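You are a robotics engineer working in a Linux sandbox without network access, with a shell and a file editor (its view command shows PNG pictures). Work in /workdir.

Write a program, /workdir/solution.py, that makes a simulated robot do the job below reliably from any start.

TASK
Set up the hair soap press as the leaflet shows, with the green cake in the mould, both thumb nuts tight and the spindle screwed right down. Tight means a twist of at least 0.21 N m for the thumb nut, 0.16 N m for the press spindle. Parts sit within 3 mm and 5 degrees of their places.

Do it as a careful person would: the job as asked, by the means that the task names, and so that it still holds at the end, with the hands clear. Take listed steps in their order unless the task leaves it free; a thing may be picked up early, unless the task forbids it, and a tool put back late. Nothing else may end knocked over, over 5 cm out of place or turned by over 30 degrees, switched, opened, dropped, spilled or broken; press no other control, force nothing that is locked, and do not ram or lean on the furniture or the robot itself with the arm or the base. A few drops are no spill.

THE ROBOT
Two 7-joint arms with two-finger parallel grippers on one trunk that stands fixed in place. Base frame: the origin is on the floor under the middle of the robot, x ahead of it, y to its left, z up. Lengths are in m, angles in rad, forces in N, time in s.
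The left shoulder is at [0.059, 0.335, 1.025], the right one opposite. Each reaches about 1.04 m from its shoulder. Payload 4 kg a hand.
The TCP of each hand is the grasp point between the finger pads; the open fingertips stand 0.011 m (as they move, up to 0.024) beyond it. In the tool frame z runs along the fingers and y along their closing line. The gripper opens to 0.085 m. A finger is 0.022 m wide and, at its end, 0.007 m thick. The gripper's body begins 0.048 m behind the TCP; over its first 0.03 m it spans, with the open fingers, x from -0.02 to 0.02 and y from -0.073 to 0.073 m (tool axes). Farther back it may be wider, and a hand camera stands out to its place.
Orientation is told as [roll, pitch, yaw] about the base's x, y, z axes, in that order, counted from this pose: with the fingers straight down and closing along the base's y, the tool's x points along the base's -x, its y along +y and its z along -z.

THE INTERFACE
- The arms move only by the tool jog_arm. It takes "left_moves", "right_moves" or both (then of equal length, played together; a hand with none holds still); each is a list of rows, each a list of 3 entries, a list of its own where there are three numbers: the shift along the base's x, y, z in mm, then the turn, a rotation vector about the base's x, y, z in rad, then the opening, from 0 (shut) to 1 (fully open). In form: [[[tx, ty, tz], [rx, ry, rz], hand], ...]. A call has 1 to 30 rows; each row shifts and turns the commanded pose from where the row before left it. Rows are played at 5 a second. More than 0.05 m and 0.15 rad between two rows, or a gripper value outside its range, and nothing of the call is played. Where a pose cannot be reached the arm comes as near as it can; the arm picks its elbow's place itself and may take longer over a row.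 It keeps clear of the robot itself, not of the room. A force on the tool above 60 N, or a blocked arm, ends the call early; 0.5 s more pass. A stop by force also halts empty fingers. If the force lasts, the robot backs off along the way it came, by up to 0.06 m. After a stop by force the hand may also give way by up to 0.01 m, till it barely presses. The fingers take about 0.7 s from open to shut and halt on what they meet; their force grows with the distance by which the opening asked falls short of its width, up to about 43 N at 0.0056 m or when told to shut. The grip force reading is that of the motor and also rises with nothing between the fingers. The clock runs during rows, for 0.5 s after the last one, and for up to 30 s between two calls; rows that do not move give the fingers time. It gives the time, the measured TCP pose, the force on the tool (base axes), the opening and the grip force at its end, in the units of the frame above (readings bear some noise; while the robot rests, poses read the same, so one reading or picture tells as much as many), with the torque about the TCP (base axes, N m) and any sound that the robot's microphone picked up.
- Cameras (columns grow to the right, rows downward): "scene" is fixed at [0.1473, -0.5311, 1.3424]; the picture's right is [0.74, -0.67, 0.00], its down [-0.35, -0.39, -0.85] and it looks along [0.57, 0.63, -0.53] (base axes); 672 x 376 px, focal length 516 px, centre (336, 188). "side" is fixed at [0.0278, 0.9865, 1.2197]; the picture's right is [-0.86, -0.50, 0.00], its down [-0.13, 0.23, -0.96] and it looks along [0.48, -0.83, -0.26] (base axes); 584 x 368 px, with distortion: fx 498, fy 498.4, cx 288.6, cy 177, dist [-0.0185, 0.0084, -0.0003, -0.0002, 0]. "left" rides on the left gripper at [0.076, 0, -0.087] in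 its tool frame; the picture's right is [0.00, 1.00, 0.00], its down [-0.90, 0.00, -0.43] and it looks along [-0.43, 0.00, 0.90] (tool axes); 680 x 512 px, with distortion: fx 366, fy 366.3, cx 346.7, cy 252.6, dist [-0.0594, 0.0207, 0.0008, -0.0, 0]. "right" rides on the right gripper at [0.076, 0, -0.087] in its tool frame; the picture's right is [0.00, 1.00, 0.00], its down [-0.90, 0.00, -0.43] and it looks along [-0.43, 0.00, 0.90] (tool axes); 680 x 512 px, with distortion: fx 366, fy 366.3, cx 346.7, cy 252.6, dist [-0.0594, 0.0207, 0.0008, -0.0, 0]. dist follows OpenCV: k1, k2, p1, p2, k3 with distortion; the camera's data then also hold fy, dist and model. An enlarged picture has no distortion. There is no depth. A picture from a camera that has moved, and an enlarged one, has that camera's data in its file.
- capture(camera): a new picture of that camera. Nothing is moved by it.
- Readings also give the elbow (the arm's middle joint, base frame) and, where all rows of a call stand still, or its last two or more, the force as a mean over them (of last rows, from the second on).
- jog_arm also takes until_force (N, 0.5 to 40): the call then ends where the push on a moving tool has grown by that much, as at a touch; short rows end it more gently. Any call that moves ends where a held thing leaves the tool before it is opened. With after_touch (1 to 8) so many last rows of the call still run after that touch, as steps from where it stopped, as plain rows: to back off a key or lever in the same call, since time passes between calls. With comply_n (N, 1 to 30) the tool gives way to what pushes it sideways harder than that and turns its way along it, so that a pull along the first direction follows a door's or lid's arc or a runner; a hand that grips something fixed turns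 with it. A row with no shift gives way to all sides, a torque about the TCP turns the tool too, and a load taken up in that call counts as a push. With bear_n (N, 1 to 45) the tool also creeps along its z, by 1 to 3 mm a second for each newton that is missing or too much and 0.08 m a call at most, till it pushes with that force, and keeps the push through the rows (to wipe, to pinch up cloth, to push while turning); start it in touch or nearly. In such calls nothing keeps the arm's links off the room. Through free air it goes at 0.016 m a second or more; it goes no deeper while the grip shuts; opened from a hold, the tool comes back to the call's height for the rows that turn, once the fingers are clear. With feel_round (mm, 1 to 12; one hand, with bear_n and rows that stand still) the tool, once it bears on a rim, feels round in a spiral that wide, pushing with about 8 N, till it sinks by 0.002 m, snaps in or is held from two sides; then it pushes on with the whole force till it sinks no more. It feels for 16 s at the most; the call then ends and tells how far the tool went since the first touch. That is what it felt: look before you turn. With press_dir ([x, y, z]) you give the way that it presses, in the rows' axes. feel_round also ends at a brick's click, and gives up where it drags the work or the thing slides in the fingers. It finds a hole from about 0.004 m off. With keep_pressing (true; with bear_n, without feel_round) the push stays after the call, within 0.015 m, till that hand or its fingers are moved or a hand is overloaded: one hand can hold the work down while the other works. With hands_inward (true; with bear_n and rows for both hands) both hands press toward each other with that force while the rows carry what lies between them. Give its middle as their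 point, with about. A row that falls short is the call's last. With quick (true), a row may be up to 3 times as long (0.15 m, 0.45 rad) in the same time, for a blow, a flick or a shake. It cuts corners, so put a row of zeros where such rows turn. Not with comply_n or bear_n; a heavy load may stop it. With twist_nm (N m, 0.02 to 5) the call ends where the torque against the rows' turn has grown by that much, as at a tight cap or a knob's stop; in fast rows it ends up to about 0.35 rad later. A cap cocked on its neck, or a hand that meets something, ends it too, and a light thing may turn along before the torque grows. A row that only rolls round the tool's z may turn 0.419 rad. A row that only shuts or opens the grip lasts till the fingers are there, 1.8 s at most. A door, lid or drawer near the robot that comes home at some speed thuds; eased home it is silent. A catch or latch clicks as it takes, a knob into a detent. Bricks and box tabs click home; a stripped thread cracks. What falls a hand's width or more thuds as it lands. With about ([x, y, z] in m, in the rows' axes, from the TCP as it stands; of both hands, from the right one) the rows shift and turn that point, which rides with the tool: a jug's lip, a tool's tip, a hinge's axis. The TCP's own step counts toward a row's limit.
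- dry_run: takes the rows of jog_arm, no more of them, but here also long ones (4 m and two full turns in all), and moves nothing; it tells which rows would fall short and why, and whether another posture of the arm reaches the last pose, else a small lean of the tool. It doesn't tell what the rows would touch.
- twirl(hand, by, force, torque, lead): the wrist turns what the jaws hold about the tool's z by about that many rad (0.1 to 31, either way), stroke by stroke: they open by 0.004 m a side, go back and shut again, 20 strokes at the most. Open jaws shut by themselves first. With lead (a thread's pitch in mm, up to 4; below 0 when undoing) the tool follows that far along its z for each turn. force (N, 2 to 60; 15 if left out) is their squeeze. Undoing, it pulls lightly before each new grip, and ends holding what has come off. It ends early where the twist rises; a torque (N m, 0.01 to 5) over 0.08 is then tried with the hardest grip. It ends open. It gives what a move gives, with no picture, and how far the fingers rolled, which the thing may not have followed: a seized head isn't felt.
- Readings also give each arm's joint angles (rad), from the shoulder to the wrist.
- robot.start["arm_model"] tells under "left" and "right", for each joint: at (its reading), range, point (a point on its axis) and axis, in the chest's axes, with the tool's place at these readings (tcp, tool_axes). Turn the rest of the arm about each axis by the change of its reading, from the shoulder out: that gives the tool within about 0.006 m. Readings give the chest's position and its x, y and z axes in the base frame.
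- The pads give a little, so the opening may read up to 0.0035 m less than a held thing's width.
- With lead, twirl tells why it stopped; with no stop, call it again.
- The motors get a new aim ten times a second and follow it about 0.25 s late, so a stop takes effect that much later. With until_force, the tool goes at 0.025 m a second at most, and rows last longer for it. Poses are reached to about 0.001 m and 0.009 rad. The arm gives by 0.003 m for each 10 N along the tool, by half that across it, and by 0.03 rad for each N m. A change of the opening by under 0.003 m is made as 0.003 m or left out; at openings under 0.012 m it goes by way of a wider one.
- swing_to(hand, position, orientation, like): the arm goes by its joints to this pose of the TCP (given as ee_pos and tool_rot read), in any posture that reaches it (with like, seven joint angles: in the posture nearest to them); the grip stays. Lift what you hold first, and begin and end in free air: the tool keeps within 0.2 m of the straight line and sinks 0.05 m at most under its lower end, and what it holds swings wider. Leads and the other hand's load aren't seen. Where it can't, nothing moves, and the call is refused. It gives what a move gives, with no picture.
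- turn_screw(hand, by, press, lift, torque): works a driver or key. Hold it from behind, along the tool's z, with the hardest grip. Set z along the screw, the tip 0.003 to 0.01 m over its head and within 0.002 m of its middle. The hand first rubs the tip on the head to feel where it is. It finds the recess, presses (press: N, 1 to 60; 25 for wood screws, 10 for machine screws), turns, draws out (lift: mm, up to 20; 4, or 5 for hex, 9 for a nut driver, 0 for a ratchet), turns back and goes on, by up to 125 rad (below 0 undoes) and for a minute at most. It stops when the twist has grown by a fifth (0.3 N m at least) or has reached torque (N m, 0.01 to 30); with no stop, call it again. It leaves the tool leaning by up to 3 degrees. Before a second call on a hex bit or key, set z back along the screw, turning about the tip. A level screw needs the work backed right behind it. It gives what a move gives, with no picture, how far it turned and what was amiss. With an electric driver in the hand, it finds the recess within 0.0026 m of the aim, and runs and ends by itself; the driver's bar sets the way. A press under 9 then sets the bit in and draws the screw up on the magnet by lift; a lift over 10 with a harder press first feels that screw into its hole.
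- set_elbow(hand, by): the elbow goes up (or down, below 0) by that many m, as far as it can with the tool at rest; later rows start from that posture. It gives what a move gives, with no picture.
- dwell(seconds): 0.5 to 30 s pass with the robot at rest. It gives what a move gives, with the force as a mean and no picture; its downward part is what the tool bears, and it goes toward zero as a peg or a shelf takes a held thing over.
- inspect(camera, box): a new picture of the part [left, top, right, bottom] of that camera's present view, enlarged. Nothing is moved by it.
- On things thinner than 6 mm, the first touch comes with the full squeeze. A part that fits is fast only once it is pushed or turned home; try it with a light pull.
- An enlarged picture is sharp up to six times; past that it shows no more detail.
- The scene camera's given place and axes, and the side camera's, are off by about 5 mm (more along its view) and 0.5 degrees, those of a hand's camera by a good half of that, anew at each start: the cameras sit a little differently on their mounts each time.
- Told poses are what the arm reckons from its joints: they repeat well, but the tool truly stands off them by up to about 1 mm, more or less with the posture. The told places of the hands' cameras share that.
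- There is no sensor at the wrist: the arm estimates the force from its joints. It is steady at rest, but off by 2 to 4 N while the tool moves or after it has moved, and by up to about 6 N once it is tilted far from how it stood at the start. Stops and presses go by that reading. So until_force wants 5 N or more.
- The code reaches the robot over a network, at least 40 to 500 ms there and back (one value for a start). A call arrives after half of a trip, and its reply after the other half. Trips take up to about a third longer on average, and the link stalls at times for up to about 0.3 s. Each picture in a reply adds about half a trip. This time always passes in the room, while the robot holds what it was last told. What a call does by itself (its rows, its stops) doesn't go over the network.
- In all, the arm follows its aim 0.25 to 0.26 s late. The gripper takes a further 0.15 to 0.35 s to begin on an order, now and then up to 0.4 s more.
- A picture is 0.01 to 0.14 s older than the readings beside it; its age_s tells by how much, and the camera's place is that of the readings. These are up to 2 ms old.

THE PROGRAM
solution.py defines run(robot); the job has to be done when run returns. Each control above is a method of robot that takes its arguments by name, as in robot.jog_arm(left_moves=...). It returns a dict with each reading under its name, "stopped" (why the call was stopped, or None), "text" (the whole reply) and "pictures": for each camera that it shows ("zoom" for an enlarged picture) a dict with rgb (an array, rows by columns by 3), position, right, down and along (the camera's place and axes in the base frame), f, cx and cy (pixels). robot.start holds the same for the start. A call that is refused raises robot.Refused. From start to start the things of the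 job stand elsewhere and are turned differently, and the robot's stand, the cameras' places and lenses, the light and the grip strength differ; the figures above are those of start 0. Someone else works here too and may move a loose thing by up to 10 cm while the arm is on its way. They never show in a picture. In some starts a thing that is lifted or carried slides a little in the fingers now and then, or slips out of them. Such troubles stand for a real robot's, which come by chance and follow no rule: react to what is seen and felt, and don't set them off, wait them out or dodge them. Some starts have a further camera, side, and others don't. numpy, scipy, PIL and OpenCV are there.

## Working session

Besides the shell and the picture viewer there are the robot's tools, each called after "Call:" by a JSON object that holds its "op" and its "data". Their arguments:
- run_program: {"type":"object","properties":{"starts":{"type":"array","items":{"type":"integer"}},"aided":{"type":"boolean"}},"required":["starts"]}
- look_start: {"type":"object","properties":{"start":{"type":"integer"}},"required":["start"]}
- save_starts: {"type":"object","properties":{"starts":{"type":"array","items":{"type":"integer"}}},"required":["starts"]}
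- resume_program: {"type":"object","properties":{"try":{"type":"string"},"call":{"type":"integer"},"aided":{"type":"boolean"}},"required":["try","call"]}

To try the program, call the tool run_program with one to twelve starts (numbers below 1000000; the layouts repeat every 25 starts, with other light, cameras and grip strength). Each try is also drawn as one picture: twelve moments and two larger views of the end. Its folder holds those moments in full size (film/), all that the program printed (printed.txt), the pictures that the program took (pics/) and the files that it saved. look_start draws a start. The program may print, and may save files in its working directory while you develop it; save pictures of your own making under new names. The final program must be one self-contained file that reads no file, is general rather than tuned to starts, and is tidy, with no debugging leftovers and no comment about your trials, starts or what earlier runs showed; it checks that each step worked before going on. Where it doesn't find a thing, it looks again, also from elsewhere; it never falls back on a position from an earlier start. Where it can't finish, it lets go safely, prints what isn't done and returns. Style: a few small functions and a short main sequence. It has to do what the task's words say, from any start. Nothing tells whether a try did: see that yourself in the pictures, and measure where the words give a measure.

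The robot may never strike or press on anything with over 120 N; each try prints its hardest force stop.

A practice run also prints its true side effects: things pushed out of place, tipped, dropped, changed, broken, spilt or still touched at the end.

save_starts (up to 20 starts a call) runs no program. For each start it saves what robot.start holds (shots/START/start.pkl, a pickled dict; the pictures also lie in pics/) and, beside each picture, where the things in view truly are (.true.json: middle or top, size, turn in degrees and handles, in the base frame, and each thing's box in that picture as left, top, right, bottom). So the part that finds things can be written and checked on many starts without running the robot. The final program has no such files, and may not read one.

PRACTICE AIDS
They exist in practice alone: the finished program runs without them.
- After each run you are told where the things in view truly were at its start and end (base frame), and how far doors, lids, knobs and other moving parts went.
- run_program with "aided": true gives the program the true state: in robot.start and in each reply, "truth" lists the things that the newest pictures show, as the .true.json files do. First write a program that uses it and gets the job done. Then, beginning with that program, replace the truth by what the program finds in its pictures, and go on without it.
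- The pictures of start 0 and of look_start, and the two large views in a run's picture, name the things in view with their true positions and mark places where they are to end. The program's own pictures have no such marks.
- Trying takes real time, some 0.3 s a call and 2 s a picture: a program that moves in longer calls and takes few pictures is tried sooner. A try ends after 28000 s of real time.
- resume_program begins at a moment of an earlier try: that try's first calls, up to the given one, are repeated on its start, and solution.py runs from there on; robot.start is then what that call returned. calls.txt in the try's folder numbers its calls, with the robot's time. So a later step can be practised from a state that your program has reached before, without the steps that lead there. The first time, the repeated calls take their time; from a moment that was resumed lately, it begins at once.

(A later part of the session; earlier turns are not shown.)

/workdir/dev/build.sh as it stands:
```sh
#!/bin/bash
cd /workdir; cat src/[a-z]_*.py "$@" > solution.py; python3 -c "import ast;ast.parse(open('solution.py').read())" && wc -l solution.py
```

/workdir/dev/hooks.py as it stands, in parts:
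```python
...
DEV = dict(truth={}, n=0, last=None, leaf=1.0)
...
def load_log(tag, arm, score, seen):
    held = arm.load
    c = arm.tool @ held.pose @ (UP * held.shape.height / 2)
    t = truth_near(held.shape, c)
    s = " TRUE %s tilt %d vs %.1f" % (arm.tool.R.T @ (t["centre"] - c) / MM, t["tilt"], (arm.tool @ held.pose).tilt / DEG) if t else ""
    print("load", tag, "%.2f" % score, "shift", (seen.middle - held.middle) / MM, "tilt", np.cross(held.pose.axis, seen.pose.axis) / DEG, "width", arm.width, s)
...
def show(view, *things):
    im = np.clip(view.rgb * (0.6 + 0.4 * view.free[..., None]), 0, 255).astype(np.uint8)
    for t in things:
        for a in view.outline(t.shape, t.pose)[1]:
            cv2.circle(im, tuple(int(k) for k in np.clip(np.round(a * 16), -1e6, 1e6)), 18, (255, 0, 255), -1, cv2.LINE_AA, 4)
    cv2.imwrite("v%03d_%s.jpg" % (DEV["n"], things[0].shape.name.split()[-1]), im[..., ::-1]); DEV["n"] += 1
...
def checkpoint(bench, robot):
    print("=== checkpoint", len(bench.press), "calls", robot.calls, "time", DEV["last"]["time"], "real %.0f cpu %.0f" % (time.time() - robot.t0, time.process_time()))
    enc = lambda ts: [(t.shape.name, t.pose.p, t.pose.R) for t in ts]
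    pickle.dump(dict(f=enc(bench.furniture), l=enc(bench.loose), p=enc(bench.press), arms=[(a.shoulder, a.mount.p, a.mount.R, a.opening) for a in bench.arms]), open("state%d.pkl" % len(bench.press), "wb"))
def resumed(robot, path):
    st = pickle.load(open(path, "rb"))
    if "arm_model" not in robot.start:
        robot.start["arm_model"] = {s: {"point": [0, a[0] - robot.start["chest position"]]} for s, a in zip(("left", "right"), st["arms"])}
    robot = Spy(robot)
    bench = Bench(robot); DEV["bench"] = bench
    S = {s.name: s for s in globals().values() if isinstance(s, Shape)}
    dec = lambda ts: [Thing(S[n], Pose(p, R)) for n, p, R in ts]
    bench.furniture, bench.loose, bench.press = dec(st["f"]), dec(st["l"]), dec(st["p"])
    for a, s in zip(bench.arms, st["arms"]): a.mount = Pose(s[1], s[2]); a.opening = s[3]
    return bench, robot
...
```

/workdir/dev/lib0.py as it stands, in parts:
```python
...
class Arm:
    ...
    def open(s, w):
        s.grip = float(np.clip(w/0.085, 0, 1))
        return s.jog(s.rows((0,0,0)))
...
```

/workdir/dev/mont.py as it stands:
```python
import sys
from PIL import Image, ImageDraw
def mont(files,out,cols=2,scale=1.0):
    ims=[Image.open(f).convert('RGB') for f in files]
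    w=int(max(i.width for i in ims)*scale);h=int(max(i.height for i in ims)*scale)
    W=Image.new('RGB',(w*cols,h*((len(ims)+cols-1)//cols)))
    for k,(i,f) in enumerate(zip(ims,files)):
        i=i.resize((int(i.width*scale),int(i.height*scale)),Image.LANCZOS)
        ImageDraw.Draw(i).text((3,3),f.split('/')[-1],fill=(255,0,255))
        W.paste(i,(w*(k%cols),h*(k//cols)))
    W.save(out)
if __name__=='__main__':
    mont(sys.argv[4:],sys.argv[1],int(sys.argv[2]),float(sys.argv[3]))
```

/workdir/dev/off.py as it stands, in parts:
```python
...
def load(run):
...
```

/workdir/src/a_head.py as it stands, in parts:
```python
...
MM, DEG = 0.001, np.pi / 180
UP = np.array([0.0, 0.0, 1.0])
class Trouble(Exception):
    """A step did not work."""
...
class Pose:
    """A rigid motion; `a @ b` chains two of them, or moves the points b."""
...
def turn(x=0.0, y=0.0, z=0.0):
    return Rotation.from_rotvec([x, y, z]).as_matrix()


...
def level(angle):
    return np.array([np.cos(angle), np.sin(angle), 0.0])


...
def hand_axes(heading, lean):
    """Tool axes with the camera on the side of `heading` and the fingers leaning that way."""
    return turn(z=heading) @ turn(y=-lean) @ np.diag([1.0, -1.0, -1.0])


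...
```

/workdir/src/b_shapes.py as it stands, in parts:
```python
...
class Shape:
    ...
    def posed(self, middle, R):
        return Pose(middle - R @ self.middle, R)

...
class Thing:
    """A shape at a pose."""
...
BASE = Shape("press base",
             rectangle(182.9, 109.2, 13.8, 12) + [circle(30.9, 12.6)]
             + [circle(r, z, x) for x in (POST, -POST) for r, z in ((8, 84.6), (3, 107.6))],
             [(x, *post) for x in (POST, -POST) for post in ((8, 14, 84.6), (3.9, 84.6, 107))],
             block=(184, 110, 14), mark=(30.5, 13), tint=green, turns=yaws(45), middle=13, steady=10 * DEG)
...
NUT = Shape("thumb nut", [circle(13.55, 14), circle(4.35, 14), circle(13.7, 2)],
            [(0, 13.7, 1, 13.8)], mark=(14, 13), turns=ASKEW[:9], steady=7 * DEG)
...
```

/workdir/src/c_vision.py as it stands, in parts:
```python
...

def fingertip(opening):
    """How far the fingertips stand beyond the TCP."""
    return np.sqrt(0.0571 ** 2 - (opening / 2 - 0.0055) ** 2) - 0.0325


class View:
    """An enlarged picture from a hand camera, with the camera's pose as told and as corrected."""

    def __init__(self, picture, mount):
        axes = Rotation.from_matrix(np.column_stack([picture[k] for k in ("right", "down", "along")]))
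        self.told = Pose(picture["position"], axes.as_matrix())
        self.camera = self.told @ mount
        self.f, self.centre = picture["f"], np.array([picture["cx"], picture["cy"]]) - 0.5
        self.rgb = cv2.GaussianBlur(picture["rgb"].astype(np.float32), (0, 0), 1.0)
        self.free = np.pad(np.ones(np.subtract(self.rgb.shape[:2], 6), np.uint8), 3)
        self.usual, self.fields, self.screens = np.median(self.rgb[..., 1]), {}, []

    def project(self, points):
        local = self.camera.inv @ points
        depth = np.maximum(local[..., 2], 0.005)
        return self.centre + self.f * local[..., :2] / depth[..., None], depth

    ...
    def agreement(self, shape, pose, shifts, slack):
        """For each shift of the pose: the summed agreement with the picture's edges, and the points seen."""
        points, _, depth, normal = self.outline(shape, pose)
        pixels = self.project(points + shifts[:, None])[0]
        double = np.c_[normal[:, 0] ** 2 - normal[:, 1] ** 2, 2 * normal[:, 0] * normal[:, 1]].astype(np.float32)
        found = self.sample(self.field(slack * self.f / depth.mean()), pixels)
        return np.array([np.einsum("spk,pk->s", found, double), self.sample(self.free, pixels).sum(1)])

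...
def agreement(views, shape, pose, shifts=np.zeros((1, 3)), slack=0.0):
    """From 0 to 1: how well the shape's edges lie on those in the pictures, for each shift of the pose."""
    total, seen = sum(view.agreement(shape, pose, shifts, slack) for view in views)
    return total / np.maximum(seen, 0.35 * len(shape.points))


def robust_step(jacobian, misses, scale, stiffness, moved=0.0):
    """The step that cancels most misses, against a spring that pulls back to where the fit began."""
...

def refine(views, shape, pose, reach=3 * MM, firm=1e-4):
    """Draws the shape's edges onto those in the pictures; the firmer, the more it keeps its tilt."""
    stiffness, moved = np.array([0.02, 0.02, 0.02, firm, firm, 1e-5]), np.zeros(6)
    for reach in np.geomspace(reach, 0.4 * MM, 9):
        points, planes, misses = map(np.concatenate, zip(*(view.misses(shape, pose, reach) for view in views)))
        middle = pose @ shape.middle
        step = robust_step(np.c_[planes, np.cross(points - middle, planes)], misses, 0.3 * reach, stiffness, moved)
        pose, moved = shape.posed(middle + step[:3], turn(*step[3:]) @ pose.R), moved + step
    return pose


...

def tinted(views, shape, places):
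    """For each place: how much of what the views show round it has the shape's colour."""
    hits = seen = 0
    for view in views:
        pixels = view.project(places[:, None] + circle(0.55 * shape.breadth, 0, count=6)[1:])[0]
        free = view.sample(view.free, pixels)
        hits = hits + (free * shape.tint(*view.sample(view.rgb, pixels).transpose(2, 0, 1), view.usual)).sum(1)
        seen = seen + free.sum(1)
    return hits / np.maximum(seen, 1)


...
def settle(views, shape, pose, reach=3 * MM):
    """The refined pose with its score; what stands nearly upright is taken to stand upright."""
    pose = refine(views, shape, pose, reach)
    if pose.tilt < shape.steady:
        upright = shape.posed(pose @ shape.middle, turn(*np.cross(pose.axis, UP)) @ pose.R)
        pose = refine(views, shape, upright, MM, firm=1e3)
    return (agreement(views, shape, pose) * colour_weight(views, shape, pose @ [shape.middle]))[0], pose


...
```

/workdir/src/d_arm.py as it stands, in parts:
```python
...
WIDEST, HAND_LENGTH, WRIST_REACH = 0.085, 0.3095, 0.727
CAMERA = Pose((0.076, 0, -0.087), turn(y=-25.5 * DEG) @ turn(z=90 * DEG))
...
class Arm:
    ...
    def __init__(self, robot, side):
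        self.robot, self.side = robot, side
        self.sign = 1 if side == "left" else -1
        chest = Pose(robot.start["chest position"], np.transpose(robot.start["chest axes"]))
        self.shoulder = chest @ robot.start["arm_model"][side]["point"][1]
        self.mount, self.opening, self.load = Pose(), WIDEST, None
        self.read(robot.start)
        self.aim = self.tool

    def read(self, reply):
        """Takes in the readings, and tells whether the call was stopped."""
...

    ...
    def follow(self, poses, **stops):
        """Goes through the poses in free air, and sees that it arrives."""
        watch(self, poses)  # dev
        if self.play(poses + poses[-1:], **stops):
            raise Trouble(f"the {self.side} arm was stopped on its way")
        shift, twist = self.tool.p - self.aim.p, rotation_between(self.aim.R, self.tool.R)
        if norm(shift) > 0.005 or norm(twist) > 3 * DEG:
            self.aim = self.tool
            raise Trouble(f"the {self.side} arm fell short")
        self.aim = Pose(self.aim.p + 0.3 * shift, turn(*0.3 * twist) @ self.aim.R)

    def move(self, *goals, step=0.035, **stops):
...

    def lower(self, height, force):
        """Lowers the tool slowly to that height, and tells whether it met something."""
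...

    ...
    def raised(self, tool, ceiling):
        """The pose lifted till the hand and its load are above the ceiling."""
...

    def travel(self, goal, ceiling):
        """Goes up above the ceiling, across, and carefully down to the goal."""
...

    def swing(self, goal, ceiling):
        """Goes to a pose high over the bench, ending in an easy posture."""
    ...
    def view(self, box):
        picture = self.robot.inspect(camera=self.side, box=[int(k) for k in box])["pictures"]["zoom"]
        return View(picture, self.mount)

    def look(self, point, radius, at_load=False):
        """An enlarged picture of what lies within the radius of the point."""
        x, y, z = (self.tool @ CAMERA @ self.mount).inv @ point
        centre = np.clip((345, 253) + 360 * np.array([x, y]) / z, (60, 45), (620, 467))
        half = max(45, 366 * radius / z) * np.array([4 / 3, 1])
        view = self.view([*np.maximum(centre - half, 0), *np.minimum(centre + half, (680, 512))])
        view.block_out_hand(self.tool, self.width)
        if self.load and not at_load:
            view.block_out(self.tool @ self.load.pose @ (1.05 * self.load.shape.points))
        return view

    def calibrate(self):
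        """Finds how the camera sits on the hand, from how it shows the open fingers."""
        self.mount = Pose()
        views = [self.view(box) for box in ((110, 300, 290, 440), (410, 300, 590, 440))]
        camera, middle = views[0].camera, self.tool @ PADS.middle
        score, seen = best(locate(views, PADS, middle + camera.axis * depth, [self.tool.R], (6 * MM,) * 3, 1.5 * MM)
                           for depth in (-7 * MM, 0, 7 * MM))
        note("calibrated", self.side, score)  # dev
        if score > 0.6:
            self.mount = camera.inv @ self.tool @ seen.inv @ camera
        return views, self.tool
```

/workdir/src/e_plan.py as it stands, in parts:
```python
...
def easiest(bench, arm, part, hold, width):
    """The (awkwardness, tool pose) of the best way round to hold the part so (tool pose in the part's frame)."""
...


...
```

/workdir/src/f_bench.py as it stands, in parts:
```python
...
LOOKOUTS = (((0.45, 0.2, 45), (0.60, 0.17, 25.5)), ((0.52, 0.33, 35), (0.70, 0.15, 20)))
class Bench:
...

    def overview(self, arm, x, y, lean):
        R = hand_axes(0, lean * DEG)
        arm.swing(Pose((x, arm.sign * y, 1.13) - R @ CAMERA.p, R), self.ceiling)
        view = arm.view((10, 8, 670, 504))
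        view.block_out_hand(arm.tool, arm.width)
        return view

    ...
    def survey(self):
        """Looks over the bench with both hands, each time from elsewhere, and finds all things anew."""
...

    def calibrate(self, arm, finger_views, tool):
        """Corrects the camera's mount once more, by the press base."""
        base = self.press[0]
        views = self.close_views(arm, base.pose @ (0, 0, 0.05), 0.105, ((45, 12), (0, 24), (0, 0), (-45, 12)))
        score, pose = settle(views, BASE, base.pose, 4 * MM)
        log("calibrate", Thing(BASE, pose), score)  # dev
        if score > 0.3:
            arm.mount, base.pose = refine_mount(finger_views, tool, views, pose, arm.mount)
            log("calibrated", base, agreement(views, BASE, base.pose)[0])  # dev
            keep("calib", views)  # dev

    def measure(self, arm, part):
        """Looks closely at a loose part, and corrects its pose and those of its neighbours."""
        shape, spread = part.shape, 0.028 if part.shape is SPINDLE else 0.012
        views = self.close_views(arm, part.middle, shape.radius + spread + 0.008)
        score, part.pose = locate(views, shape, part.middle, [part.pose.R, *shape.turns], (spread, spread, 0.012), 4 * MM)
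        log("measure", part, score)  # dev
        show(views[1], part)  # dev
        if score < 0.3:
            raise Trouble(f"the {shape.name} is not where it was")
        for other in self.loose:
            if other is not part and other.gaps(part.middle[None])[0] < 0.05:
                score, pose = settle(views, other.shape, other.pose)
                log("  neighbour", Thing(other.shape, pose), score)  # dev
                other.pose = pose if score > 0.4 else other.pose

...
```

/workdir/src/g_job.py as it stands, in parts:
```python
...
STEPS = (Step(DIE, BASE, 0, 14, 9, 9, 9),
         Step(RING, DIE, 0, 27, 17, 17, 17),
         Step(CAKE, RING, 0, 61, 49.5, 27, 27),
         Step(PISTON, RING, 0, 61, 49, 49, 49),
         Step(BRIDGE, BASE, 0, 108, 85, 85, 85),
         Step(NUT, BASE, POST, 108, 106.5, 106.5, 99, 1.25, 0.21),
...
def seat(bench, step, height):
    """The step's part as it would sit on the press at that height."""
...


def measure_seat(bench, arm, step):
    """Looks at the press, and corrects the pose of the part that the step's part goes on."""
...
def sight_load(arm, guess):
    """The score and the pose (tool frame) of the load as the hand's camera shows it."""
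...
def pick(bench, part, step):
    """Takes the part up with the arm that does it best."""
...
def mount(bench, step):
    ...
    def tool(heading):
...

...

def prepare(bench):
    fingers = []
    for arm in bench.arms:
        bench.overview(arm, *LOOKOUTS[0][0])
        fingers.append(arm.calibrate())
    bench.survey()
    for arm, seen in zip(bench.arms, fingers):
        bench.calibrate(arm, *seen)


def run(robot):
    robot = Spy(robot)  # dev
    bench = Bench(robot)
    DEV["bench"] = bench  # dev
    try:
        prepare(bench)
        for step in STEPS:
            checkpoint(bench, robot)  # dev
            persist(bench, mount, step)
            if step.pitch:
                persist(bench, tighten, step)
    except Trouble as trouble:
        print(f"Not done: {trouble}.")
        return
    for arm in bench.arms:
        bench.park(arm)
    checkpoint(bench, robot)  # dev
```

View /workdir/start0/pics/000_scene.png

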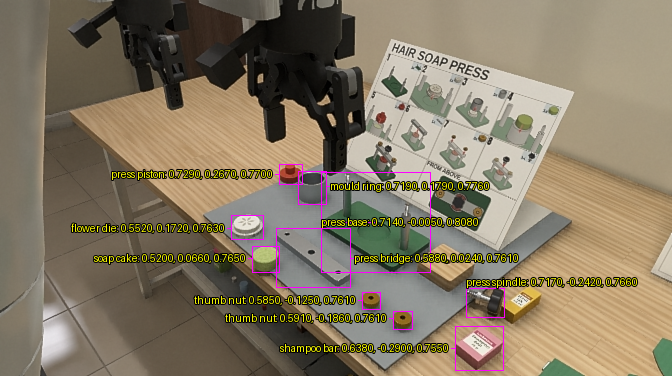

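```bash
cd /workdir && cat runs/021_start8/printed.txt; cat runs/018_start8/printed.txt | head -150
```

```text
['stopped', 'text', '6.78 times; it has an f, cx and cy of its own', 'pictures']
0 52 0 cam in tool [ 0.1   0.97  0.18 -0.07  0.14 -0.05] tool moved [0. 0. 0.]
0 52 1 cam in tool [ 0.14  1.03  0.24 -0.11  0.13  0.01] tool moved [-0.08 -0.    0.06]
0 52 2 cam in tool [ 0.08  0.99  0.16 -0.11  0.13  0.01] tool moved [-0.02  0.04  0.13]
0 28 0 cam in tool [-0.01  0.85  0.5  -0.15  0.22  0.  ] tool moved [0. 0. 0.]
0 28 1 cam in tool [ 0.12  0.76  0.48 -0.04  0.14  0.  ] tool moved [-0.07  0.05 -0.15]
0 28 2 cam in tool [ 0.16  0.67  0.5  -0.04  0.15 -0.  ] tool moved [-0.1   0.15 -0.17]
40 36 0 cam in tool [-0.2   0.77 -0.32 -0.14  0.07  0.01] tool moved [0. 0. 0.]
40 36 1 cam in tool [-0.32  0.78 -0.15 -0.14  0.07  0.  ] tool moved [ 0.21  0.09 -0.22]
40 36 2 cam in tool [-0.31  0.79 -0.15 -0.15  0.07  0.  ] tool moved [ 0.21  0.09 -0.22]
-40 36 0 cam in tool [0.79 1.08 0.47 0.05 0.11 0.04] tool moved [0. 0. 0.]
-40 36 1 cam in tool [0.79 1.04 0.6  0.05 0.1  0.03] tool moved [-0.04 -0.06 -0.16]
-40 36 2 cam in tool [0.79 1.05 0.6  0.02 0.1  0.08] tool moved [-0.04 -0.06 -0.16]
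0 28 0 cam in tool [ 0.18  0.93  0.48 -0.    0.12 -0.  ] tool moved [0. 0. 0.]
0 28 1 cam in tool [ 0.12  1.13  0.45 -0.13  0.13 -0.  ] tool moved [-0.02 -0.22 -0.01]
0 28 2 cam in tool [ 0.15  1.04  0.46 -0.13  0.13 -0.01] tool moved [-0.02 -0.22 -0.01]
['stopped', 'text', '6.78 times; it has an f, cx and cy of its own', 'pictures']
0 52 0 cam in tool [-0.04  1.06  0.41 -0.08  0.11 -0.02] tool moved [0. 0. 0.]
0 52 1 cam in tool [ 0.03  0.97  0.35 -0.13  0.21  0.01] tool moved [-0.02  0.04  0.13]
0 52 2 cam in tool [ 0.03  0.97  0.35 -0.12  0.21  0.01] tool moved [-0.02  0.04  0.13]
calibrated left 0.8711050510406494
calibrated right 0.8654245376586914
survey press base 0.61 [718 -66 807] tilt 0.0 err [ 0.3 -0.6 -0.8] tilt 0
survey press bridge 0.88 [565 -90 760] tilt 0.0 err [ 0.3 -1.3 -0.7] tilt 0
survey flower die 0.78 [648  79 762] tilt 0.0 err [ 0.5 -0.5 -1. ] tilt 0
survey press piston 0.70 [761 162 768] tilt 0.0 err [ 1.  -0.5 -1.7] tilt 0
survey soap cake 0.66 [617 191 758] tilt 17.0 err [ 0.8 -1.1 -3. ] tilt 16
survey mould ring 0.67 [790  63 774] tilt 3.5 err [ 0.  -1.4 -1.9] tilt 0
survey thumb nut 0.83 [ 557 -230  760] tilt 0.0 err [ 0.8 -1.5 -1.5] tilt 0
survey thumb nut 0.77 [ 581 -321  760] tilt 17.9 err [ 0.1 -4.1 -1. ] tilt 0
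survey hair oil carton 0.71 [ 757 -384  758] tilt 0.0 err [-1.2  0.7  1.7] tilt 0
survey shampoo bar 0.78 [ 639 -392  752] tilt 0.0 err [ 1.3 -2.  -2.9] tilt 0
survey parts stand 0.47 [ 727 -258  765] tilt 0.0 err [ 0.4 -1.2 -1.2] tilt 0
survey press spindle 0.67 [ 727 -258  787] tilt 0.0 err [ 0.5 -1.5 -1.4] tilt 0
calibrate press base 0.70 [719 -65 807] tilt 0.0 err [ 0.6  0.1 -0.6] tilt 0
calibrated press base 0.71 [719 -65 807] tilt 0.2 err [ 0.7  0.  -0.6] tilt 0
calibrate press base 0.68 [718 -66 807] tilt 0.0 err [ 0.  -0.6 -0.5] tilt 0
calibrated press base 0.70 [718 -67 807] tilt 0.4 err [-0.1 -1.5 -0.9] tilt 0
=== checkpoint 1 calls 42 time 108.7 real 73 cpu 35
plan flower die cost 0.24 right grip 1 lean 12 [ 6.79 -9.89 -0.45]
measure flower die 0.71 [648  78 762] tilt 0.0 err [-0.  -1.7 -0.6] tilt 0
plan flower die cost 0.24 right grip 1 lean 12 [ 7.57 -9.31  4.22]
again flower die 0.65 [647  79 763] tilt 0.0 err [-0.6 -0.7 -0.3] tilt 0
width 0.0485 tool error [ 0.17  0.16 -0.47]
load first 0.66 shift [ 0.68  0.34 -0.31] tilt [-0.41 -0.19 -0.09] width 0.0485  TRUE [ 1.31  0.15 -0.33] tilt 0 vs 0.0
base press base 0.68 [718 -67 807] tilt 0.0 err [-0.2 -1.8 -0.7] tilt 0 rel [-0.2  0.1  0.2] yaw 0.42
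put cost 0.00 [  5.16 -10.84   3.46]
load hover 0.73 shift [ 0.92  0.08 -0.25] tilt [-0.36 -0.15 -0.08] width 0.0485  TRUE [ 1.4  -0.5  -0.72] tilt 0 vs 0.2
put 6 False [-0.3   0.57 -0.02] [-3.  -1.2  4.5]
base press base 0.69 [718 -67 807] tilt 0.0 err [-0.2 -1.7 -0.9] tilt 0 rel [ 0.1  0.1 -0.2] yaw -0.54
SEATED flower die 0.77 [718 -68 771] tilt 0.0 err [-0.6 -1.8 -1. ] tilt 0 rel [ 0.5 -1.1  8.8] yaw -0.71
=== checkpoint 2 calls 67 time 163.1 real 105 cpu 40
plan mould ring cost 0.48 left grip 2 lean 24 [ -8.69 -20.38   4.81]
measure mould ring 0.80 [791  64 775] tilt 0.0 err [ 1.2  0.2 -1. ] tilt 0
plan mould ring cost 0.48 left grip 2 lean 24 [ -6.66 -23.06   4.25]
again mould ring 0.76 [791  64 775] tilt 0.0 err [ 0.8  0.2 -0.8] tilt 0
width 0.058 tool error [-0.69 -0.55  0.27]
load first 0.68 shift [-0.94  0.02 -0.09] tilt [-0.11 -1.31 -0.05] width 0.058  TRUE [-0.54 -0.14 -1.39] tilt 0 vs 0.2
base press base 0.66 [719 -65 807] tilt 0.0 err [ 1.4  0.1 -1.1] tilt 0 rel [ 1.7  1.7 -0.2] yaw -0.07
  on flower die 0.66 [719 -66 772] tilt 0.0 err [ 0.5  0.3 -0.2] tilt 0 rel [ 0.  -0.9  9.8] yaw -0.08
put cost 0.00 [-13.82 -19.62  -3.87]
load hover 0.73 shift [-0.58 -0.32  0.09] tilt [-0.13 -1.27 -0.06] width 0.058  TRUE [-0.05 -0.59 -1.18] tilt 0 vs 0.2
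put 6 False [ 0.   -0.7   0.21] [-2.1 -1.2  2.2]
base press base 0.69 [719 -65 808] tilt 0.0 err [ 0.5 -0.1 -0.5] tilt 0 rel [-0.9 -0.1  0.6] yaw 0.07
  on flower die 0.34 [719 -66 772] tilt 5.1 err [-0.2 -0.6 -0.2] tilt 0 rel [-0.6 -0.3  9.2] yaw 0.28
SEATED mould ring 0.88 [720 -66 792] tilt 0.0 err [ 0.7 -0.2 -0.7] tilt 0 rel [ 1.1 -1.2 16.6] yaw -0.65
=== checkpoint 3 calls 94 time 220.2 real 134 cpu 44
plan soap cake cost 0.48 left grip 2 lean 24 [-21.9  -23.57   3.14]
measure soap cake 0.64 [617 192 759] tilt 15.5 err [ 0.6 -0.5 -1.9] tilt 16
plan soap cake cost 0.48 left grip 2 lean 24 [-23.61 -23.62  -5.06]
again soap cake 0.71 [617 192 761] tilt 15.6 err [ 0.8 -0.  -0.3] tilt 16
width 0.0428 tool error [ 0.37 -0.12  0.08]
load first 0.71 shift [ 0.24 -0.37 -0.63] tilt [-0.53 -1.22 -0.24] width 0.0428  TRUE [ 0.22  0.35 -1.99] tilt 16 vs 15.4
base press base 0.64 [719 -65 807] tilt 0.0 err [ 1.2  0.2 -0.8] tilt 0 rel [ 0.7  0.3 -0.3] yaw -0.13
  on mould ring 0.86 [720 -66 793] tilt 0.0 err [ 0.8  0.1 -0.4] tilt 0 rel [ 0.6 -1.2 17.3] yaw -0.92
put cost 0.00 [-13.84 -19.61  -3.93]
load hover 0.73 shift [ 0.52 -0.52 -0.83] tilt [-0.76 -1.03 -0.34] width 0.0428  TRUE [-0.19 -0.02 -2.18] tilt 1 vs 0.3
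put 6 False [ 0.14  0.34 -0.5 ] [-0.7  0.7  0.7]
base press base 0.66 [719 -65 808] tilt 0.0 err [ 0.7  0.1 -0.3] tilt 0 rel [-0.5 -0.1  0.5] yaw 0.13
  on mould ring 0.87 [720 -66 792] tilt 0.0 err [ 0.9 -0.1 -0.6] tilt 0 rel [ 1.1 -1.3 16.6] yaw 0.06
SEATED soap cake 0.74 [720 -64 791] tilt 0.0 err [ 0.2 -0.  -1.3] tilt 0 rel [ 1.6  0.8 26.6] yaw 0.88
=== checkpoint 4 calls 119 time 270.7 real 161 cpu 48
plan press piston cost 0.48 left grip 2 lean 24 [ -5.23 -23.42   1.36]
measure press piston 0.75 [761 162 768] tilt 0.0 err [ 0.8  0.4 -1.6] tilt 0
plan press piston cost 0.48 left grip 2 lean 24 [ -7.22 -22.89  -3.67]
again press piston 0.64 [761 162 769] tilt 0.0 err [ 0.6  0.2 -1.2] tilt 0
width 0.0217 tool error [ 0.32 -0.23  0.01]
load first 0.59 shift [ 0.13 -0.05 -0.91] tilt [-0.21  1.25 -0.09] width 0.0217  TRUE [ 0.04  0.5  -1.75] tilt 1 vs 0.1
base press base 0.63 [719 -65 807] tilt 0.0 err [ 0.6 -0.1 -0.7] tilt 0 rel [-0.1 -0.1 -0.4] yaw -0.10
  on mould ring 0.89 [720 -66 792] tilt 0.0 err [ 0.9 -0.4 -1.3] tilt 0 rel [ 1.2 -1.4 16.3] yaw -0.55
put cost 0.00 [-13.83 -19.61  -3.88]
load hover 0.70 shift [ 2.29 -0.21 -2.9 ] tilt [-0.48  3.1  -0.21] width 0.0217  TRUE [ 0.47 -0.23 -2.11] tilt 1 vs 0.1
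put 6 False [ 0.52 -0.23 -0.58] [-2.9  1.2  1.7]
base press base 0.68 [718 -65 808] tilt 0.0 err [ 0.4 -0.2 -0.2] tilt 0 rel [-0.2 -0.1  0.5] yaw 0.25
  on mould ring 0.89 [720 -66 792] tilt 0.0 err [ 0.7 -0.2 -0.6] tilt 0 rel [ 1.2 -1.2 16.5] yaw -0.97
SEATED press piston 0.79 [720 -67 818] tilt 0.0 err [ 0.2 -0.6 -1.4] tilt 0 rel [ 1.7 -1.6 48.2] yaw -1.88
=== checkpoint 5 calls 144 time 319.6 real 187 cpu 52
plan press bridge cost 0.54 right grip 1 lean 12 [11.99  0.35 66.31]
measure press bridge 0.92 [565 -91 759] tilt 0.0 err [-0.3 -2.3 -1.9] tilt 0
plan press bridge cost 0.54 right grip 1 lean 12 [11.99  0.38 66.48]
again press bridge 0.89 [565 -91 760] tilt 0.0 err [-0.4 -2.1 -1.1] tilt 0
width 0.0319 tool error [ 0.9  -0.52 -0.01]
load first 0.84 shift [ 0.85 -0.8  -0.97] tilt [ 0.51 -0.59  0.11] width 0.0319  TRUE [ 2.55  0.36 -1.38] tilt 0 vs 0.3
base press base 0.60 [718 -67 808] tilt 0.0 err [ 0.  -2.3  0.5] tilt 0 rel [-0.6 -2.1  0.7] yaw 0.23
put cost 0.02 [  1.11 -11.95 -16.72]
load hover 0.67 shift [ 1.96  0.22 -0.04] tilt [ 0.35 -0.55  0.07] width 0.0319  TRUE [ 1.46 -0.58 -1.61] tilt 0 vs 0.1
put 6 True [ 0.51 -0.01 20.55] [ 0.  -0.2 -0.3]
put 12 True [ 0.71  0.29 20.45] [-0.1  0.3  0. ]
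base press base 0.32 [718 -66 807] tilt 0.0 err [-0.3 -1.5 -0.6] tilt 0 rel [-0.2  0.9 -1.1] yaw -0.44
SEATED press bridge 0.82 [718 -66 845] tilt 0.0 err [-0.2 -1.4 -1.4] tilt 0 rel [ 0.1  0.1 84. ] yaw 0.23
=== checkpoint 6 calls 172 time 378.5 real 220 cpu 54
plan thumb nut cost 0.48 right grip 2 lean 24 [  4.22 -23.62  -1.68]
measure thumb nut 0.78 [ 556 -230  760] tilt 0.0 err [-0.2 -1.7 -1. ] tilt 0
plan thumb nut cost 0.48 right grip 2 lean 24 [  6.3  -23.16   3.46]
again thumb nut 0.92 [ 556 -229  761] tilt 0.0 err [-0.3 -1.2 -0.5] tilt 0
width 0.0276 tool error [ 0.51 -0.52  0.12]
load first 0.78 shift [0.01 0.12 0.09] tilt [-0.22 -2.25 -0.1 ] width 0.0276  TRUE [ 1.47 -0.05 -0.43] tilt 0 vs 0.1
base press base 0.62 [718 -68 807] tilt 0.0 err [-0.2 -2.5 -0.8] tilt 0 rel [-0.  -1.  -0.1] yaw 0.29
put cost 0.00 [ 10.2  -21.73   4.71]
load hover 0.75 shift [-0.26  0.31  0.12] tilt [-0.42 -4.75 -0.18] width 0.0276  TRUE [ 0.69 -0.47 -0.32] tilt 0 vs 0.1
put 6 True [-0.52  5.14 -0.13] [ 3.5  3.9 -1.8]
Trying again: the right arm fell short.
base press base 0.52 [718 -65 805] tilt 0.0 err [-0.4 -2.1 -3. ] tilt 0 rel [ 0.1  2.4 -2.3] yaw 1.91
survey thumb nut 0.86 [ 582 -319  757] tilt 11.1 err [ 0.8 -1.6 -4.2] tilt 0
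survey thumb nut 0.49 [726 -82 768] tilt 13.9 err [-62.3 -26.8 -98.7] tilt 0
survey hair oil carton 0.76 [ 757 -387  755] tilt 0.0 err [-1.1 -2.1 -0.6] tilt 0
survey shampoo bar 0.78 [ 637 -392  754] tilt 2.5 err [-0.8 -1.9 -1. ] tilt 0
survey parts stand 0.53 [ 726 -259  764] tilt 0.0 err [-0.7 -2.3 -1.7] tilt 0
survey press spindle 0.48 [ 475 -502  769] tilt 69.1 err [-252.  -245.4  -19.4] tilt 0
Trying again: no grip reaches both the thumb nut and its place.
base press base 0.48 [719 -65 804] tilt 0.0 err [ 0.8 -1.9 -3.6] tilt 0 rel [ 1.1  0.  -0.6] yaw 0.07
survey thumb nut 0.76 [ 581 -320  760] tilt 0.0 err [-0.4 -2.9 -1.2] tilt 0
survey thumb nut 0.69 [719 -85 771] tilt 14.8 err [-68.9 -29.5 -96. ] tilt 0
survey hair oil carton 0.73 [ 758 -387  754] tilt 0.0 err [ 0.2 -2.3 -1.6] tilt 0
survey shampoo bar 0.78 [ 638 -393  753] tilt 0.0 err [ 0.3 -3.  -1.9] tilt 0
survey parts stand 0.47 [ 726 -259  765] tilt 0.0 err [-0.9 -1.9 -0.5] tilt 0
survey press spindle 0.65 [ 727 -259  786] tilt 0.0 err [-0.2 -2.5 -1.9] tilt 0
Trying again: no grip reaches both the thumb nut and its place.
base press base 0.52 [718 -65 805] tilt 0.0 err [-0.3 -2.  -2.7] tilt 0 rel [-1.1  0.   1. ] yaw -0.34
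survey thumb nut 0.87 [ 582 -319  756] tilt 10.5 err [ 0.8 -1.8 -4.7] tilt 0
survey thumb nut 0.56 [718 -89 779] tilt 16.0 err [-69.8 -34.  -87.9] tilt 0
survey hair oil carton 0.76 [ 757 -387  755] tilt 0.0 err [-1.1 -2.  -0.6] tilt 0
survey shampoo bar 0.78 [ 637 -392  754] tilt 2.5 err [-0.6 -2.1 -1.4] tilt 0
survey parts stand 0.53 [ 726 -259  764] tilt 0.0 err [-0.5 -2.4 -1.5] tilt 0
survey press spindle 0.48 [ 475 -501  768] tilt 67.9 err [-251.8 -244.2  -19.9] tilt 0
Trying again: no grip reaches both the thumb nut and its place.
base press base 0.47 [719 -65 805] tilt 0.0 err [ 0.8 -1.7 -3.2] tilt 0 rel [ 1.1  0.2 -0.5] yaw -0.07
survey thumb nut 0.76 [ 580 -323  760] tilt 18.1 err [-0.6 -5.8 -1. ] tilt 0
survey thumb nut 0.65 [720 -83 766] tilt 15.2 err [ -67.6  -27.9 -101.2] tilt 0
survey hair oil carton 0.69 [ 760 -387  755] tilt 3.4 err [ 2.3 -2.2 -1. ] tilt 0
survey shampoo bar 0.78 [ 639 -394  752] tilt 0.0 err [ 0.9 -3.8 -3.1] tilt 0
survey parts stand 0.45 [ 727 -259  764] tilt 0.0 err [-0.2 -2.3 -1.5] tilt 0
survey press spindle 0.67 [ 728 -260  785] tilt 0.0 err [ 0.8 -2.9 -3.1] tilt 0
Not done: gave up.
```

```bash
cd /workdir && python3 - <<'E'
import re
p='src/c_vision.py'; s=open(p).read()
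s=s.replace('''    """An enlarged picture from a hand camera, with the camera's pose as told and as corrected."""

    def __init__(self, picture, mount):
        axes = Rotation.from_matrix(np.column_stack([picture[k] for k in ("right", "down", "along")]))
        self.told = Pose(picture["position"], axes.as_matrix())
        self.camera = self.told @ mount
        self.f, self.centre = picture["f"], np.array([picture["cx"], picture["cy"]]) - 0.5
''','''    """An enlarged picture from a hand camera, with the camera's pose."""

    def __init__(self, picture, camera):
        self.camera, self.f, self.centre = camera, picture["f"], np.array([picture["cx"], picture["cy"]]) - 0.5
''')
a=s.index('def refine(views'); b=s.index('def tinted(')
s=s[:a]+'''def refine(views, shape, pose, reach=3 * MM, stiffness=FREE):
    """Draws the shape's edges onto those in the pictures."""
    moved = np.zeros(6)
    for reach in np.geomspace(reach, 0.4 * MM, 9):
        points, planes, misses = map(np.concatenate, zip(*(view.misses(shape, pose, reach) for view in views)))
        middle = pose @ shape.middle
        step = robust_step(np.c_[planes, np.cross(points - middle, planes)], misses, 0.3 * reach, stiffness, moved)
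        pose, moved = shape.posed(middle + step[:3], turn(*step[3:]) @ pose.R), moved + step
    return pose


'''+s[b:]
s=s.replace("upright, MM, firm=1e3)","upright, MM, STEADY)")
s=s.replace('''def fingertip(opening):''','''# How firmly a fit holds to its first guess in x, y, z and in the turns about them.
FREE = np.array([0.02, 0.02, 0.02, 1e-4, 1e-4, 1e-5])
STEADY = np.array([0.02, 0.02, 0.02, 1e3, 1e3, 1e-5])
SLIDING = np.array([0.02, 0.02, 1e5, 1e3, 1e3, 1e-5])


def fingertip(opening):''')
open(p,'w').write(s)

p='src/d_arm.py'; s=open(p).read()
s=s.replace("self.mount, self.opening, self.load = Pose(), WIDEST, None","self.camera, self.opening, self.load = CAMERA, WIDEST, None")
s=s.replace("return View(picture, self.mount)","return View(picture, self.tool @ self.camera)")
s=s.replace("(self.tool @ CAMERA @ self.mount).inv","(self.tool @ self.camera).inv")
s=s.replace("        self.mount = Pose()\n","")
s=s.replace('''            self.mount = camera.inv @ self.tool @ seen.inv @ camera
        return views, self.tool
''','''            self.camera = seen.inv @ camera
''')
s=s.replace('''        if norm(shift) > 0.005 or norm(twist) > 3 * DEG:
            self.aim = self.tool
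            raise Trouble(f"the {self.side} arm fell short")
        self.aim = Pose(self.aim.p + 0.3 * shift, turn(*0.3 * twist) @ self.aim.R)
''','''        trust = np.clip(norm(shift) / 0.003, 0.3, 1)
        self.aim = Pose(self.aim.p + trust * shift, turn(*trust * twist) @ self.aim.R)
        if norm(shift) > 0.012 or norm(twist) > 5 * DEG:
            raise Trouble(f"the {self.side} arm fell short")
''')
open(p,'w').write(s)

p='src/f_bench.py'; s=open(p).read()
a=s.index('    def calibrate(self, arm, finger_views'); b=s.index('    def measure(self, arm, part)')
s=s[:a]+s[b:]
open(p,'w').write(s)

p='src/g_job.py'; s=open(p).read()
a=s.index('def prepare(bench)'); b=s.index('def run(robot)')
s=s[:a]+'''def prepare(bench):
    for arm in bench.arms:
        arm.swing(bench.lookout(arm, *LOOKOUTS[0][0]), bench.ceiling)
        arm.calibrate()
    bench.survey()


'''+s[b:]
open(p,'w').write(s)
p='src/f_bench.py'; s=open(p).read()
s=s.replace('''    def overview(self, arm, x, y, lean):
        R = hand_axes(0, lean * DEG)
        arm.swing(Pose((x, arm.sign * y, 1.13) - R @ CAMERA.p, R), self.ceiling)
''','''    def lookout(self, arm, x, y, lean):
        R = hand_axes(0, lean * DEG)
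        return Pose((x, arm.sign * y, 1.13) - R @ CAMERA.p, R)

    def overview(self, arm, x, y, lean):
        arm.swing(self.lookout(arm, x, y, lean), self.ceiling)
''')
open(p,'w').write(s)
p='dev/hooks.py'; s=open(p).read()
s=s.replace("a.mount.p, a.mount.R","a.camera.p, a.camera.R").replace("a.mount = Pose(s[1], s[2])","a.camera = Pose(s[1], s[2])")
open(p,'w').write(s)
E
cat > dev/x6.py <<'E'
def run(robot):
    """nut tolerance: probe the stud with the held nut at offsets"""
    bench, robot = resumed(robot, "/workdir/runs/018_start8/state6.pkl")
    arm = bench.arms[1]
    arm.camera = bench.arms[0].camera = CAMERA
    arm.swing(bench.lookout(arm, *LOOKOUTS[0][0]), bench.ceiling)
    arm.calibrate()
    step = STEPS[5]
    place = seat(bench, step, step.rests).middle
    part = min([t for t in bench.loose if t.shape is NUT], key=lambda part: norm(part.middle - place))
    bench.arms = [arm, arm]; bench.park = lambda a: None
    arm, grip = pick(bench, part, step)
    first = sight_load(arm, arm.load.pose); load_log("first", arm, *first)
    arm.move(arm.aim + UP * 0.03, step=0.008)
    measure_seat(bench, arm, step)
    s = seat(bench, step, step.let_go)
    cost, put = easiest(bench, arm, s, arm.load.pose.inv, grip.width)
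    ahead = level(put.yaw)
    base = bench.press[0]
    for back in (0.034, 0.05, 0.034):
        arm.travel(arm.raised(put + -back * ahead, bench.ceiling), bench.ceiling)
        tip = base.pose @ (step.x * MM, 0, 0.107)
        v = arm.look(tip, 0.02); v.screens = bench.press[1:]
        pose = refine([v], BASE, base.pose, 2 * MM, SLIDING)
        tip2 = pose @ (step.x * MM, 0, 0.107)
        print("near", back, (tip2 - tip) / MM, agreement([v], BASE, pose), "ray", (tip - v.camera.p) / MM)
        show(v, Thing(BASE, pose))
        load_log("hover", arm, *sight_load(arm, first[1].pose))
        v = arm.look(arm.tool @ arm.load.middle, 0.024, at_load=True)
        q = refine([v], NUT, arm.tool @ arm.load.pose, 2 * MM, STEADY)
        print("  steady", (q.p - (arm.tool @ arm.load.pose).p) / MM)
    t = DEV["truth"]["press base"][0]; print(t)
    print(DEV["truth"]["thumb nut"])
    arm.load.pose = arm.tool.inv @ q
    put = put + (tip2 - (put @ arm.load.pose).p) * (1, 1, 0)
    arm.move(put + UP * 0.008)
    pickle.dump(dict(put=(put.p, put.R), load=(arm.load.pose.p, arm.load.pose.R), aim=(arm.aim.p, arm.aim.R), tip=tip2), open("nut.pkl", "wb"))
    checkpoint(bench, robot)
E
dev/build.sh dev/hooks.py dev/x6.py
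```

```text
1137 solution.py
```

Call:
{"op": "resume_program", "data": {"try": "018_start8", "call": 172, "aided": true}}

```text
start 8: the program ran to its end; ended at 430 s after 32 calls; force stops 0; side effects: pr nut0 is still touched; picture: runs/022_start8/film.png
truly, at the start (base frame, m): press base middle [0.718, -0.065, 0.808], turned -175.0 degrees; flower die middle [0.648, 0.08, 0.763], turned -42.0 degrees; mould ring middle [0.79, 0.064, 0.776], turned -105.0 degrees; soap cake middle [0.616, 0.192, 0.761], turned -102.0 degrees; press piston middle [0.76, 0.162, 0.77], turned -31.0 degrees; press bridge middle [0.565, -0.089, 0.761], turned -88.0 degrees; thumb nut middle [0.556, -0.228, 0.761], turned -154.0 degrees; thumb nut middle [0.581, -0.317, 0.761], turned 82.0 degrees; press spindle middle [0.727, -0.257, 0.788], turned -92.0 degrees
truly, at the end (base frame, m): press base middle [0.718, -0.065, 0.808], turned -175.0 degrees; flower die middle [0.719, -0.065, 0.772], turned -56.0 degrees; mould ring middle [0.719, -0.066, 0.793], turned -124.0 degrees; soap cake middle [0.72, -0.064, 0.792], turned -116.0 degrees; press piston middle [0.72, -0.066, 0.819], turned -49.0 degrees; press bridge middle [0.718, -0.065, 0.846], turned -175.0 degrees; thumb nut middle [0.787, -0.058, 0.876], turned -145.0 degrees; thumb nut middle [0.581, -0.317, 0.761], turned 82.0 degrees; press spindle middle [0.727, -0.257, 0.788], turned -92.0 degrees; work board middle [0.777, -0.078, 0.749], turned -92.0 degrees; leaflet middle [0.94, -0.083, 0.887], turned -92.0 degrees; parts stand middle [0.727, -0.257, 0.766], turned -92.0 degrees; hair oil carton middle [0.758, -0.385, 0.756], turned -94.0 degrees; shampoo bar middle [0.638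, -0.39, 0.755], turned -94.0 degrees
truly, parts that move: green mailer left inner wall turns from 90 (shut) to 0 (open) degrees: 0 at the start, 0 to 0 on the way, 0 at the end; green mailer left front ear turns from 90 (shut) to 0 (open) degrees: -0 at the start, -0 to -0 on the way, -0 at the end; green mailer left wall top turns from 90 (shut) to 0 (open) degrees: 0 at the start, 0 to 0 on the way, 0 at the end; green mailer left outer wall turns from 90 (shut) to 0 (open) degrees: -0 at the start, -0 to -0 on the way, -0 at the end; green mailer front wall turns from 90 (shut) to 0 (open) degrees: 0 at the start, 0 to 0 on the way, 0 at the end; green mailer left back ear turns from 90 (shut) to 0 (open) degrees: 0 at the start, 0 to 0 on the way, 0 at the end
calibrated right 0.8733576774597168
plan thumb nut cost 0.48 right grip 2 lean 24 [  4.22 -23.62  -1.68]
measure thumb nut 0.78 [ 556 -229  760] tilt 0.0 err [ 0.2 -1.3 -1.5] tilt 0
plan thumb nut cost 0.48 right grip 2 lean 24 [  6.85 -22.99   4.82]
again thumb nut 0.92 [ 556 -229  760] tilt 0.0 err [-0.2 -1.1 -0.7] tilt 0
width 0.0276 tool error [0.18 0.14 0.4 ]
load first 0.76 shift [-0.25 -0.03 -0.41] tilt [-0.14 -1.84 -0.06] width 0.0276  TRUE [ 0.78 -1.23 -1.25] tilt 1 vs 0.2
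base press base 0.64 [719 -66 807] tilt 0.0 err [ 1.  -1.2 -0.7] tilt 0 rel [ 1.3  0.2 -0.1] yaw 0.16
near 0.034 [-0.65  0.27  0.  ] [0.26] ray [   7.06    0.94 -159.59]
load hover 0.77 shift [-0.54  0.   -0.2 ] tilt [-0.27 -3.62 -0.12] width 0.0276  TRUE [ 0.51 -1.75 -1.02] tilt 0 vs 0.3
  steady [0.01 0.05 0.89]
near 0.05 [-0.7   0.48  0.  ] [0.24] ray [  21.45    7.44 -159.73]
load hover 0.75 shift [-0.47 -0.01 -0.19] tilt [-0.14 -3.11 -0.06] width 0.0276  TRUE [ 1.22 -1.13 -1.59] tilt 0 vs 0.2
  steady [-0.    0.04  0.81]
near 0.034 [-1.05  0.48 -0.  ] [0.26] ray [   6.63    0.1  -159.13]
load hover 0.77 shift [-0.54  0.   -0.19] tilt [-0.28 -3.56 -0.12] width 0.0276  TRUE [ 1.82 -1.   -1.89] tilt 0 vs 0.1
  steady [0.01 0.05 0.87]
{'name': 'press base', 'centre': [0.718, -0.065, 0.808], 'size': [0.184, 0.11, 0.108], 'yaw': -175.0, 'tilt': 0, 'foot_top_z': [0.754, 0.862]}
[{'name': 'thumb nut', 'centre': [0.758, -0.073, 0.886], 'size': [0.028, 0.028, 0.014], 'yaw': -145.0, 'tilt': 0, 'foot_top_z': [0.879, 0.893]}, {'name': 'thumb nut', 'centre': [0.581, -0.317, 0.761], 'size': [0.028, 0.028, 0.014], 'yaw': 82.0, 'tilt': 0, 'foot_top_z': [0.754, 0.768]}]
=== checkpoint 6 calls 32 time 429.8 real 42 cpu 9
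```

```bash
cd /workdir && ls runs/022_start8; python3 dev/mont.py /tmp/m.png 3 0.75 runs/022_start8/v00[2-9]*.jpg
```

```text
calls.txt
film
film.png
k003_press.pkl
nut.pkl
pics
printed.txt
solution.py
state6.pkl
v000_nut.jpg
v001_nut.jpg
v002_nut.jpg
v004_base.jpg
v005_nut.jpg
v006_base.jpg
v007_nut.jpg
v008_base.jpg
v009_nut.jpg
```

View /tmp/m.png

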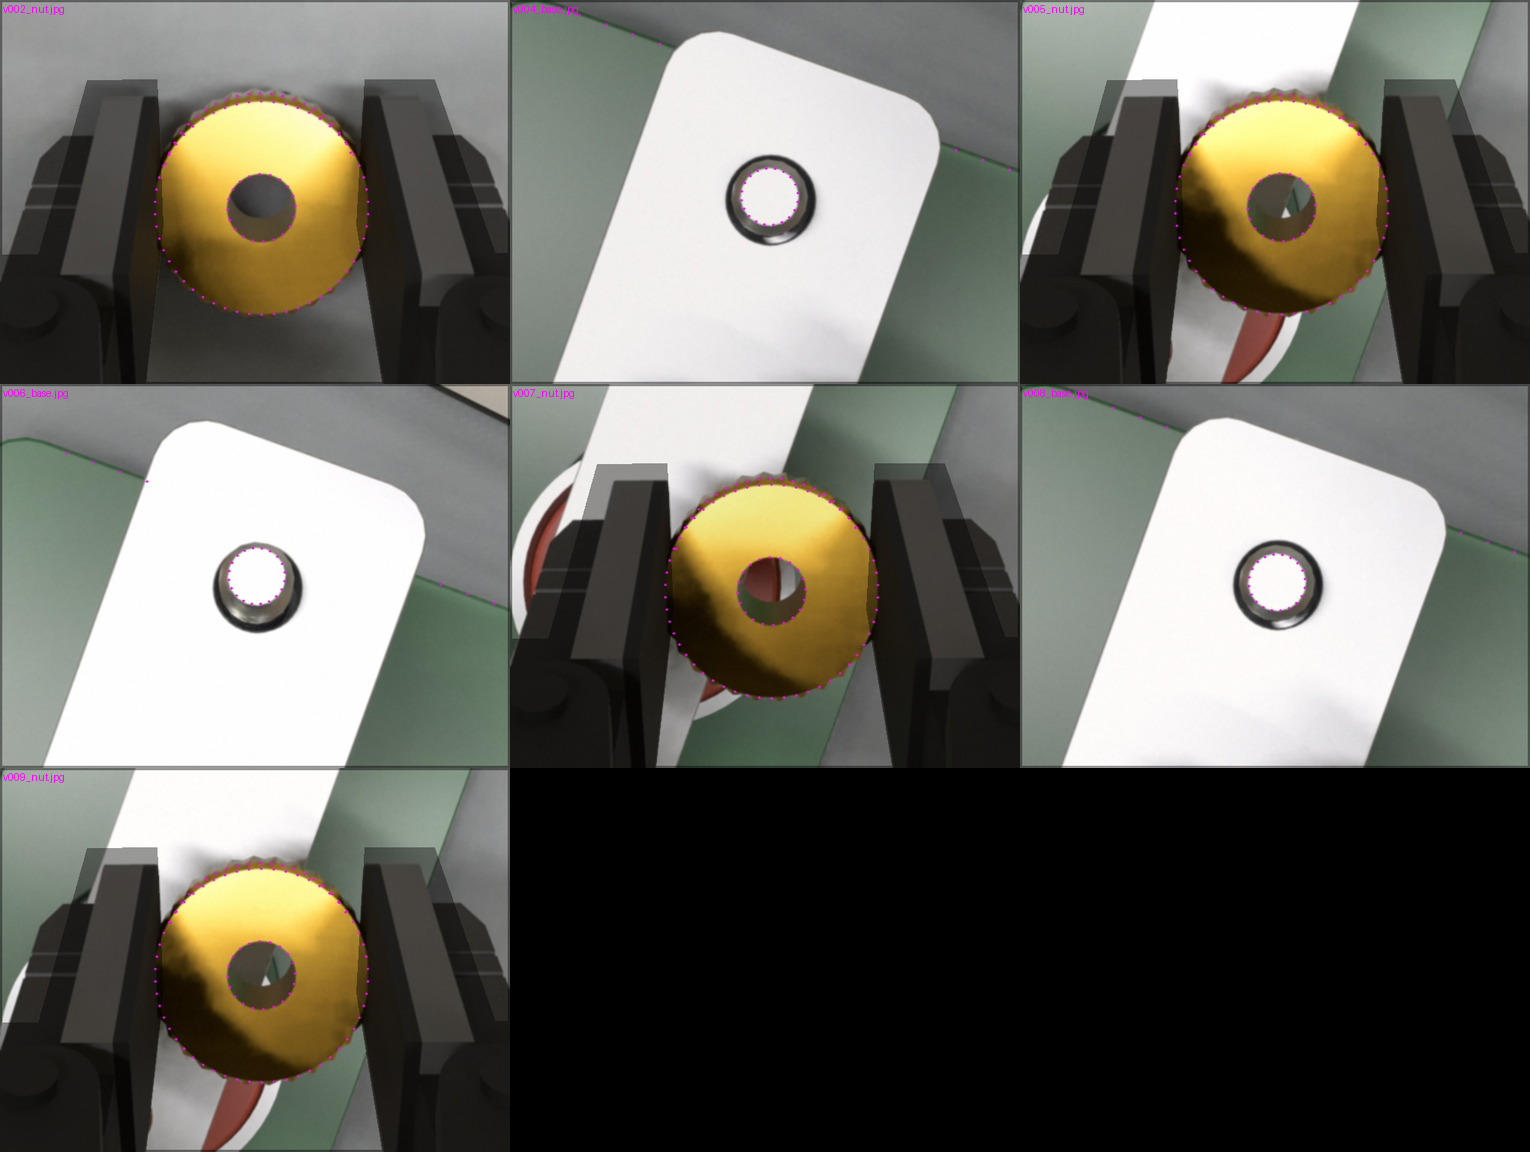

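```bash
cd /workdir && cat > dev/x7.py <<'E'
def run(robot):
    """nut tolerance: probe the stud with the held nut at offsets"""
    bench, robot = resumed(robot, "/workdir/runs/022_start8/state6.pkl")
    arm = bench.arms[1]; d = pickle.load(open("/workdir/runs/022_start8/nut.pkl", "rb"))
    put = Pose(*d["put"]); arm.load = Thing(NUT, Pose(*d["load"])); arm.aim = Pose(*d["aim"])
    print("nut underside at put rel. base", ((put @ arm.load.pose).p - bench.press[0].pose.p)[2] / MM)
    for off in [(3.5, 0), (-3.5, 0), (0, 3.5), (0, -3.5), (2.5, 0), (-2.5, 0), (0, 2.5), (0, -2.5), (1.7, 0), (-1.7, 0), (0, 1.7), (0, -1.7), (1, 0), (-1, 0), (0, 1), (0, -1), (0, 0)]:
        o = np.r_[off, 0] * MM
        arm.move(put + o + UP * 0.007)
        h = arm.tool.p - put.p; f0 = arm.force
        t = arm.lower(put.p[2] - 0.004, 6)
        a = arm.tool.p - put.p; f = arm.force - f0
        arm.read(robot.dwell(seconds=0.5)); b = arm.tool.p - put.p
        up = arm.lower(put.p[2] + 0.007, 6)
        print(off, "hover", h / MM, "touch", t, a / MM, "f", f, "later", b / MM, "lift stopped", up, (arm.tool.p - put.p) / MM, "w", arm.width)
    arm.look(put.p, 0.1); print(DEV["truth"]["press base"], DEV["truth"]["thumb nut"])
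E
dev/build.sh dev/hooks.py dev/x7.py
```

```text
1115 solution.py
```

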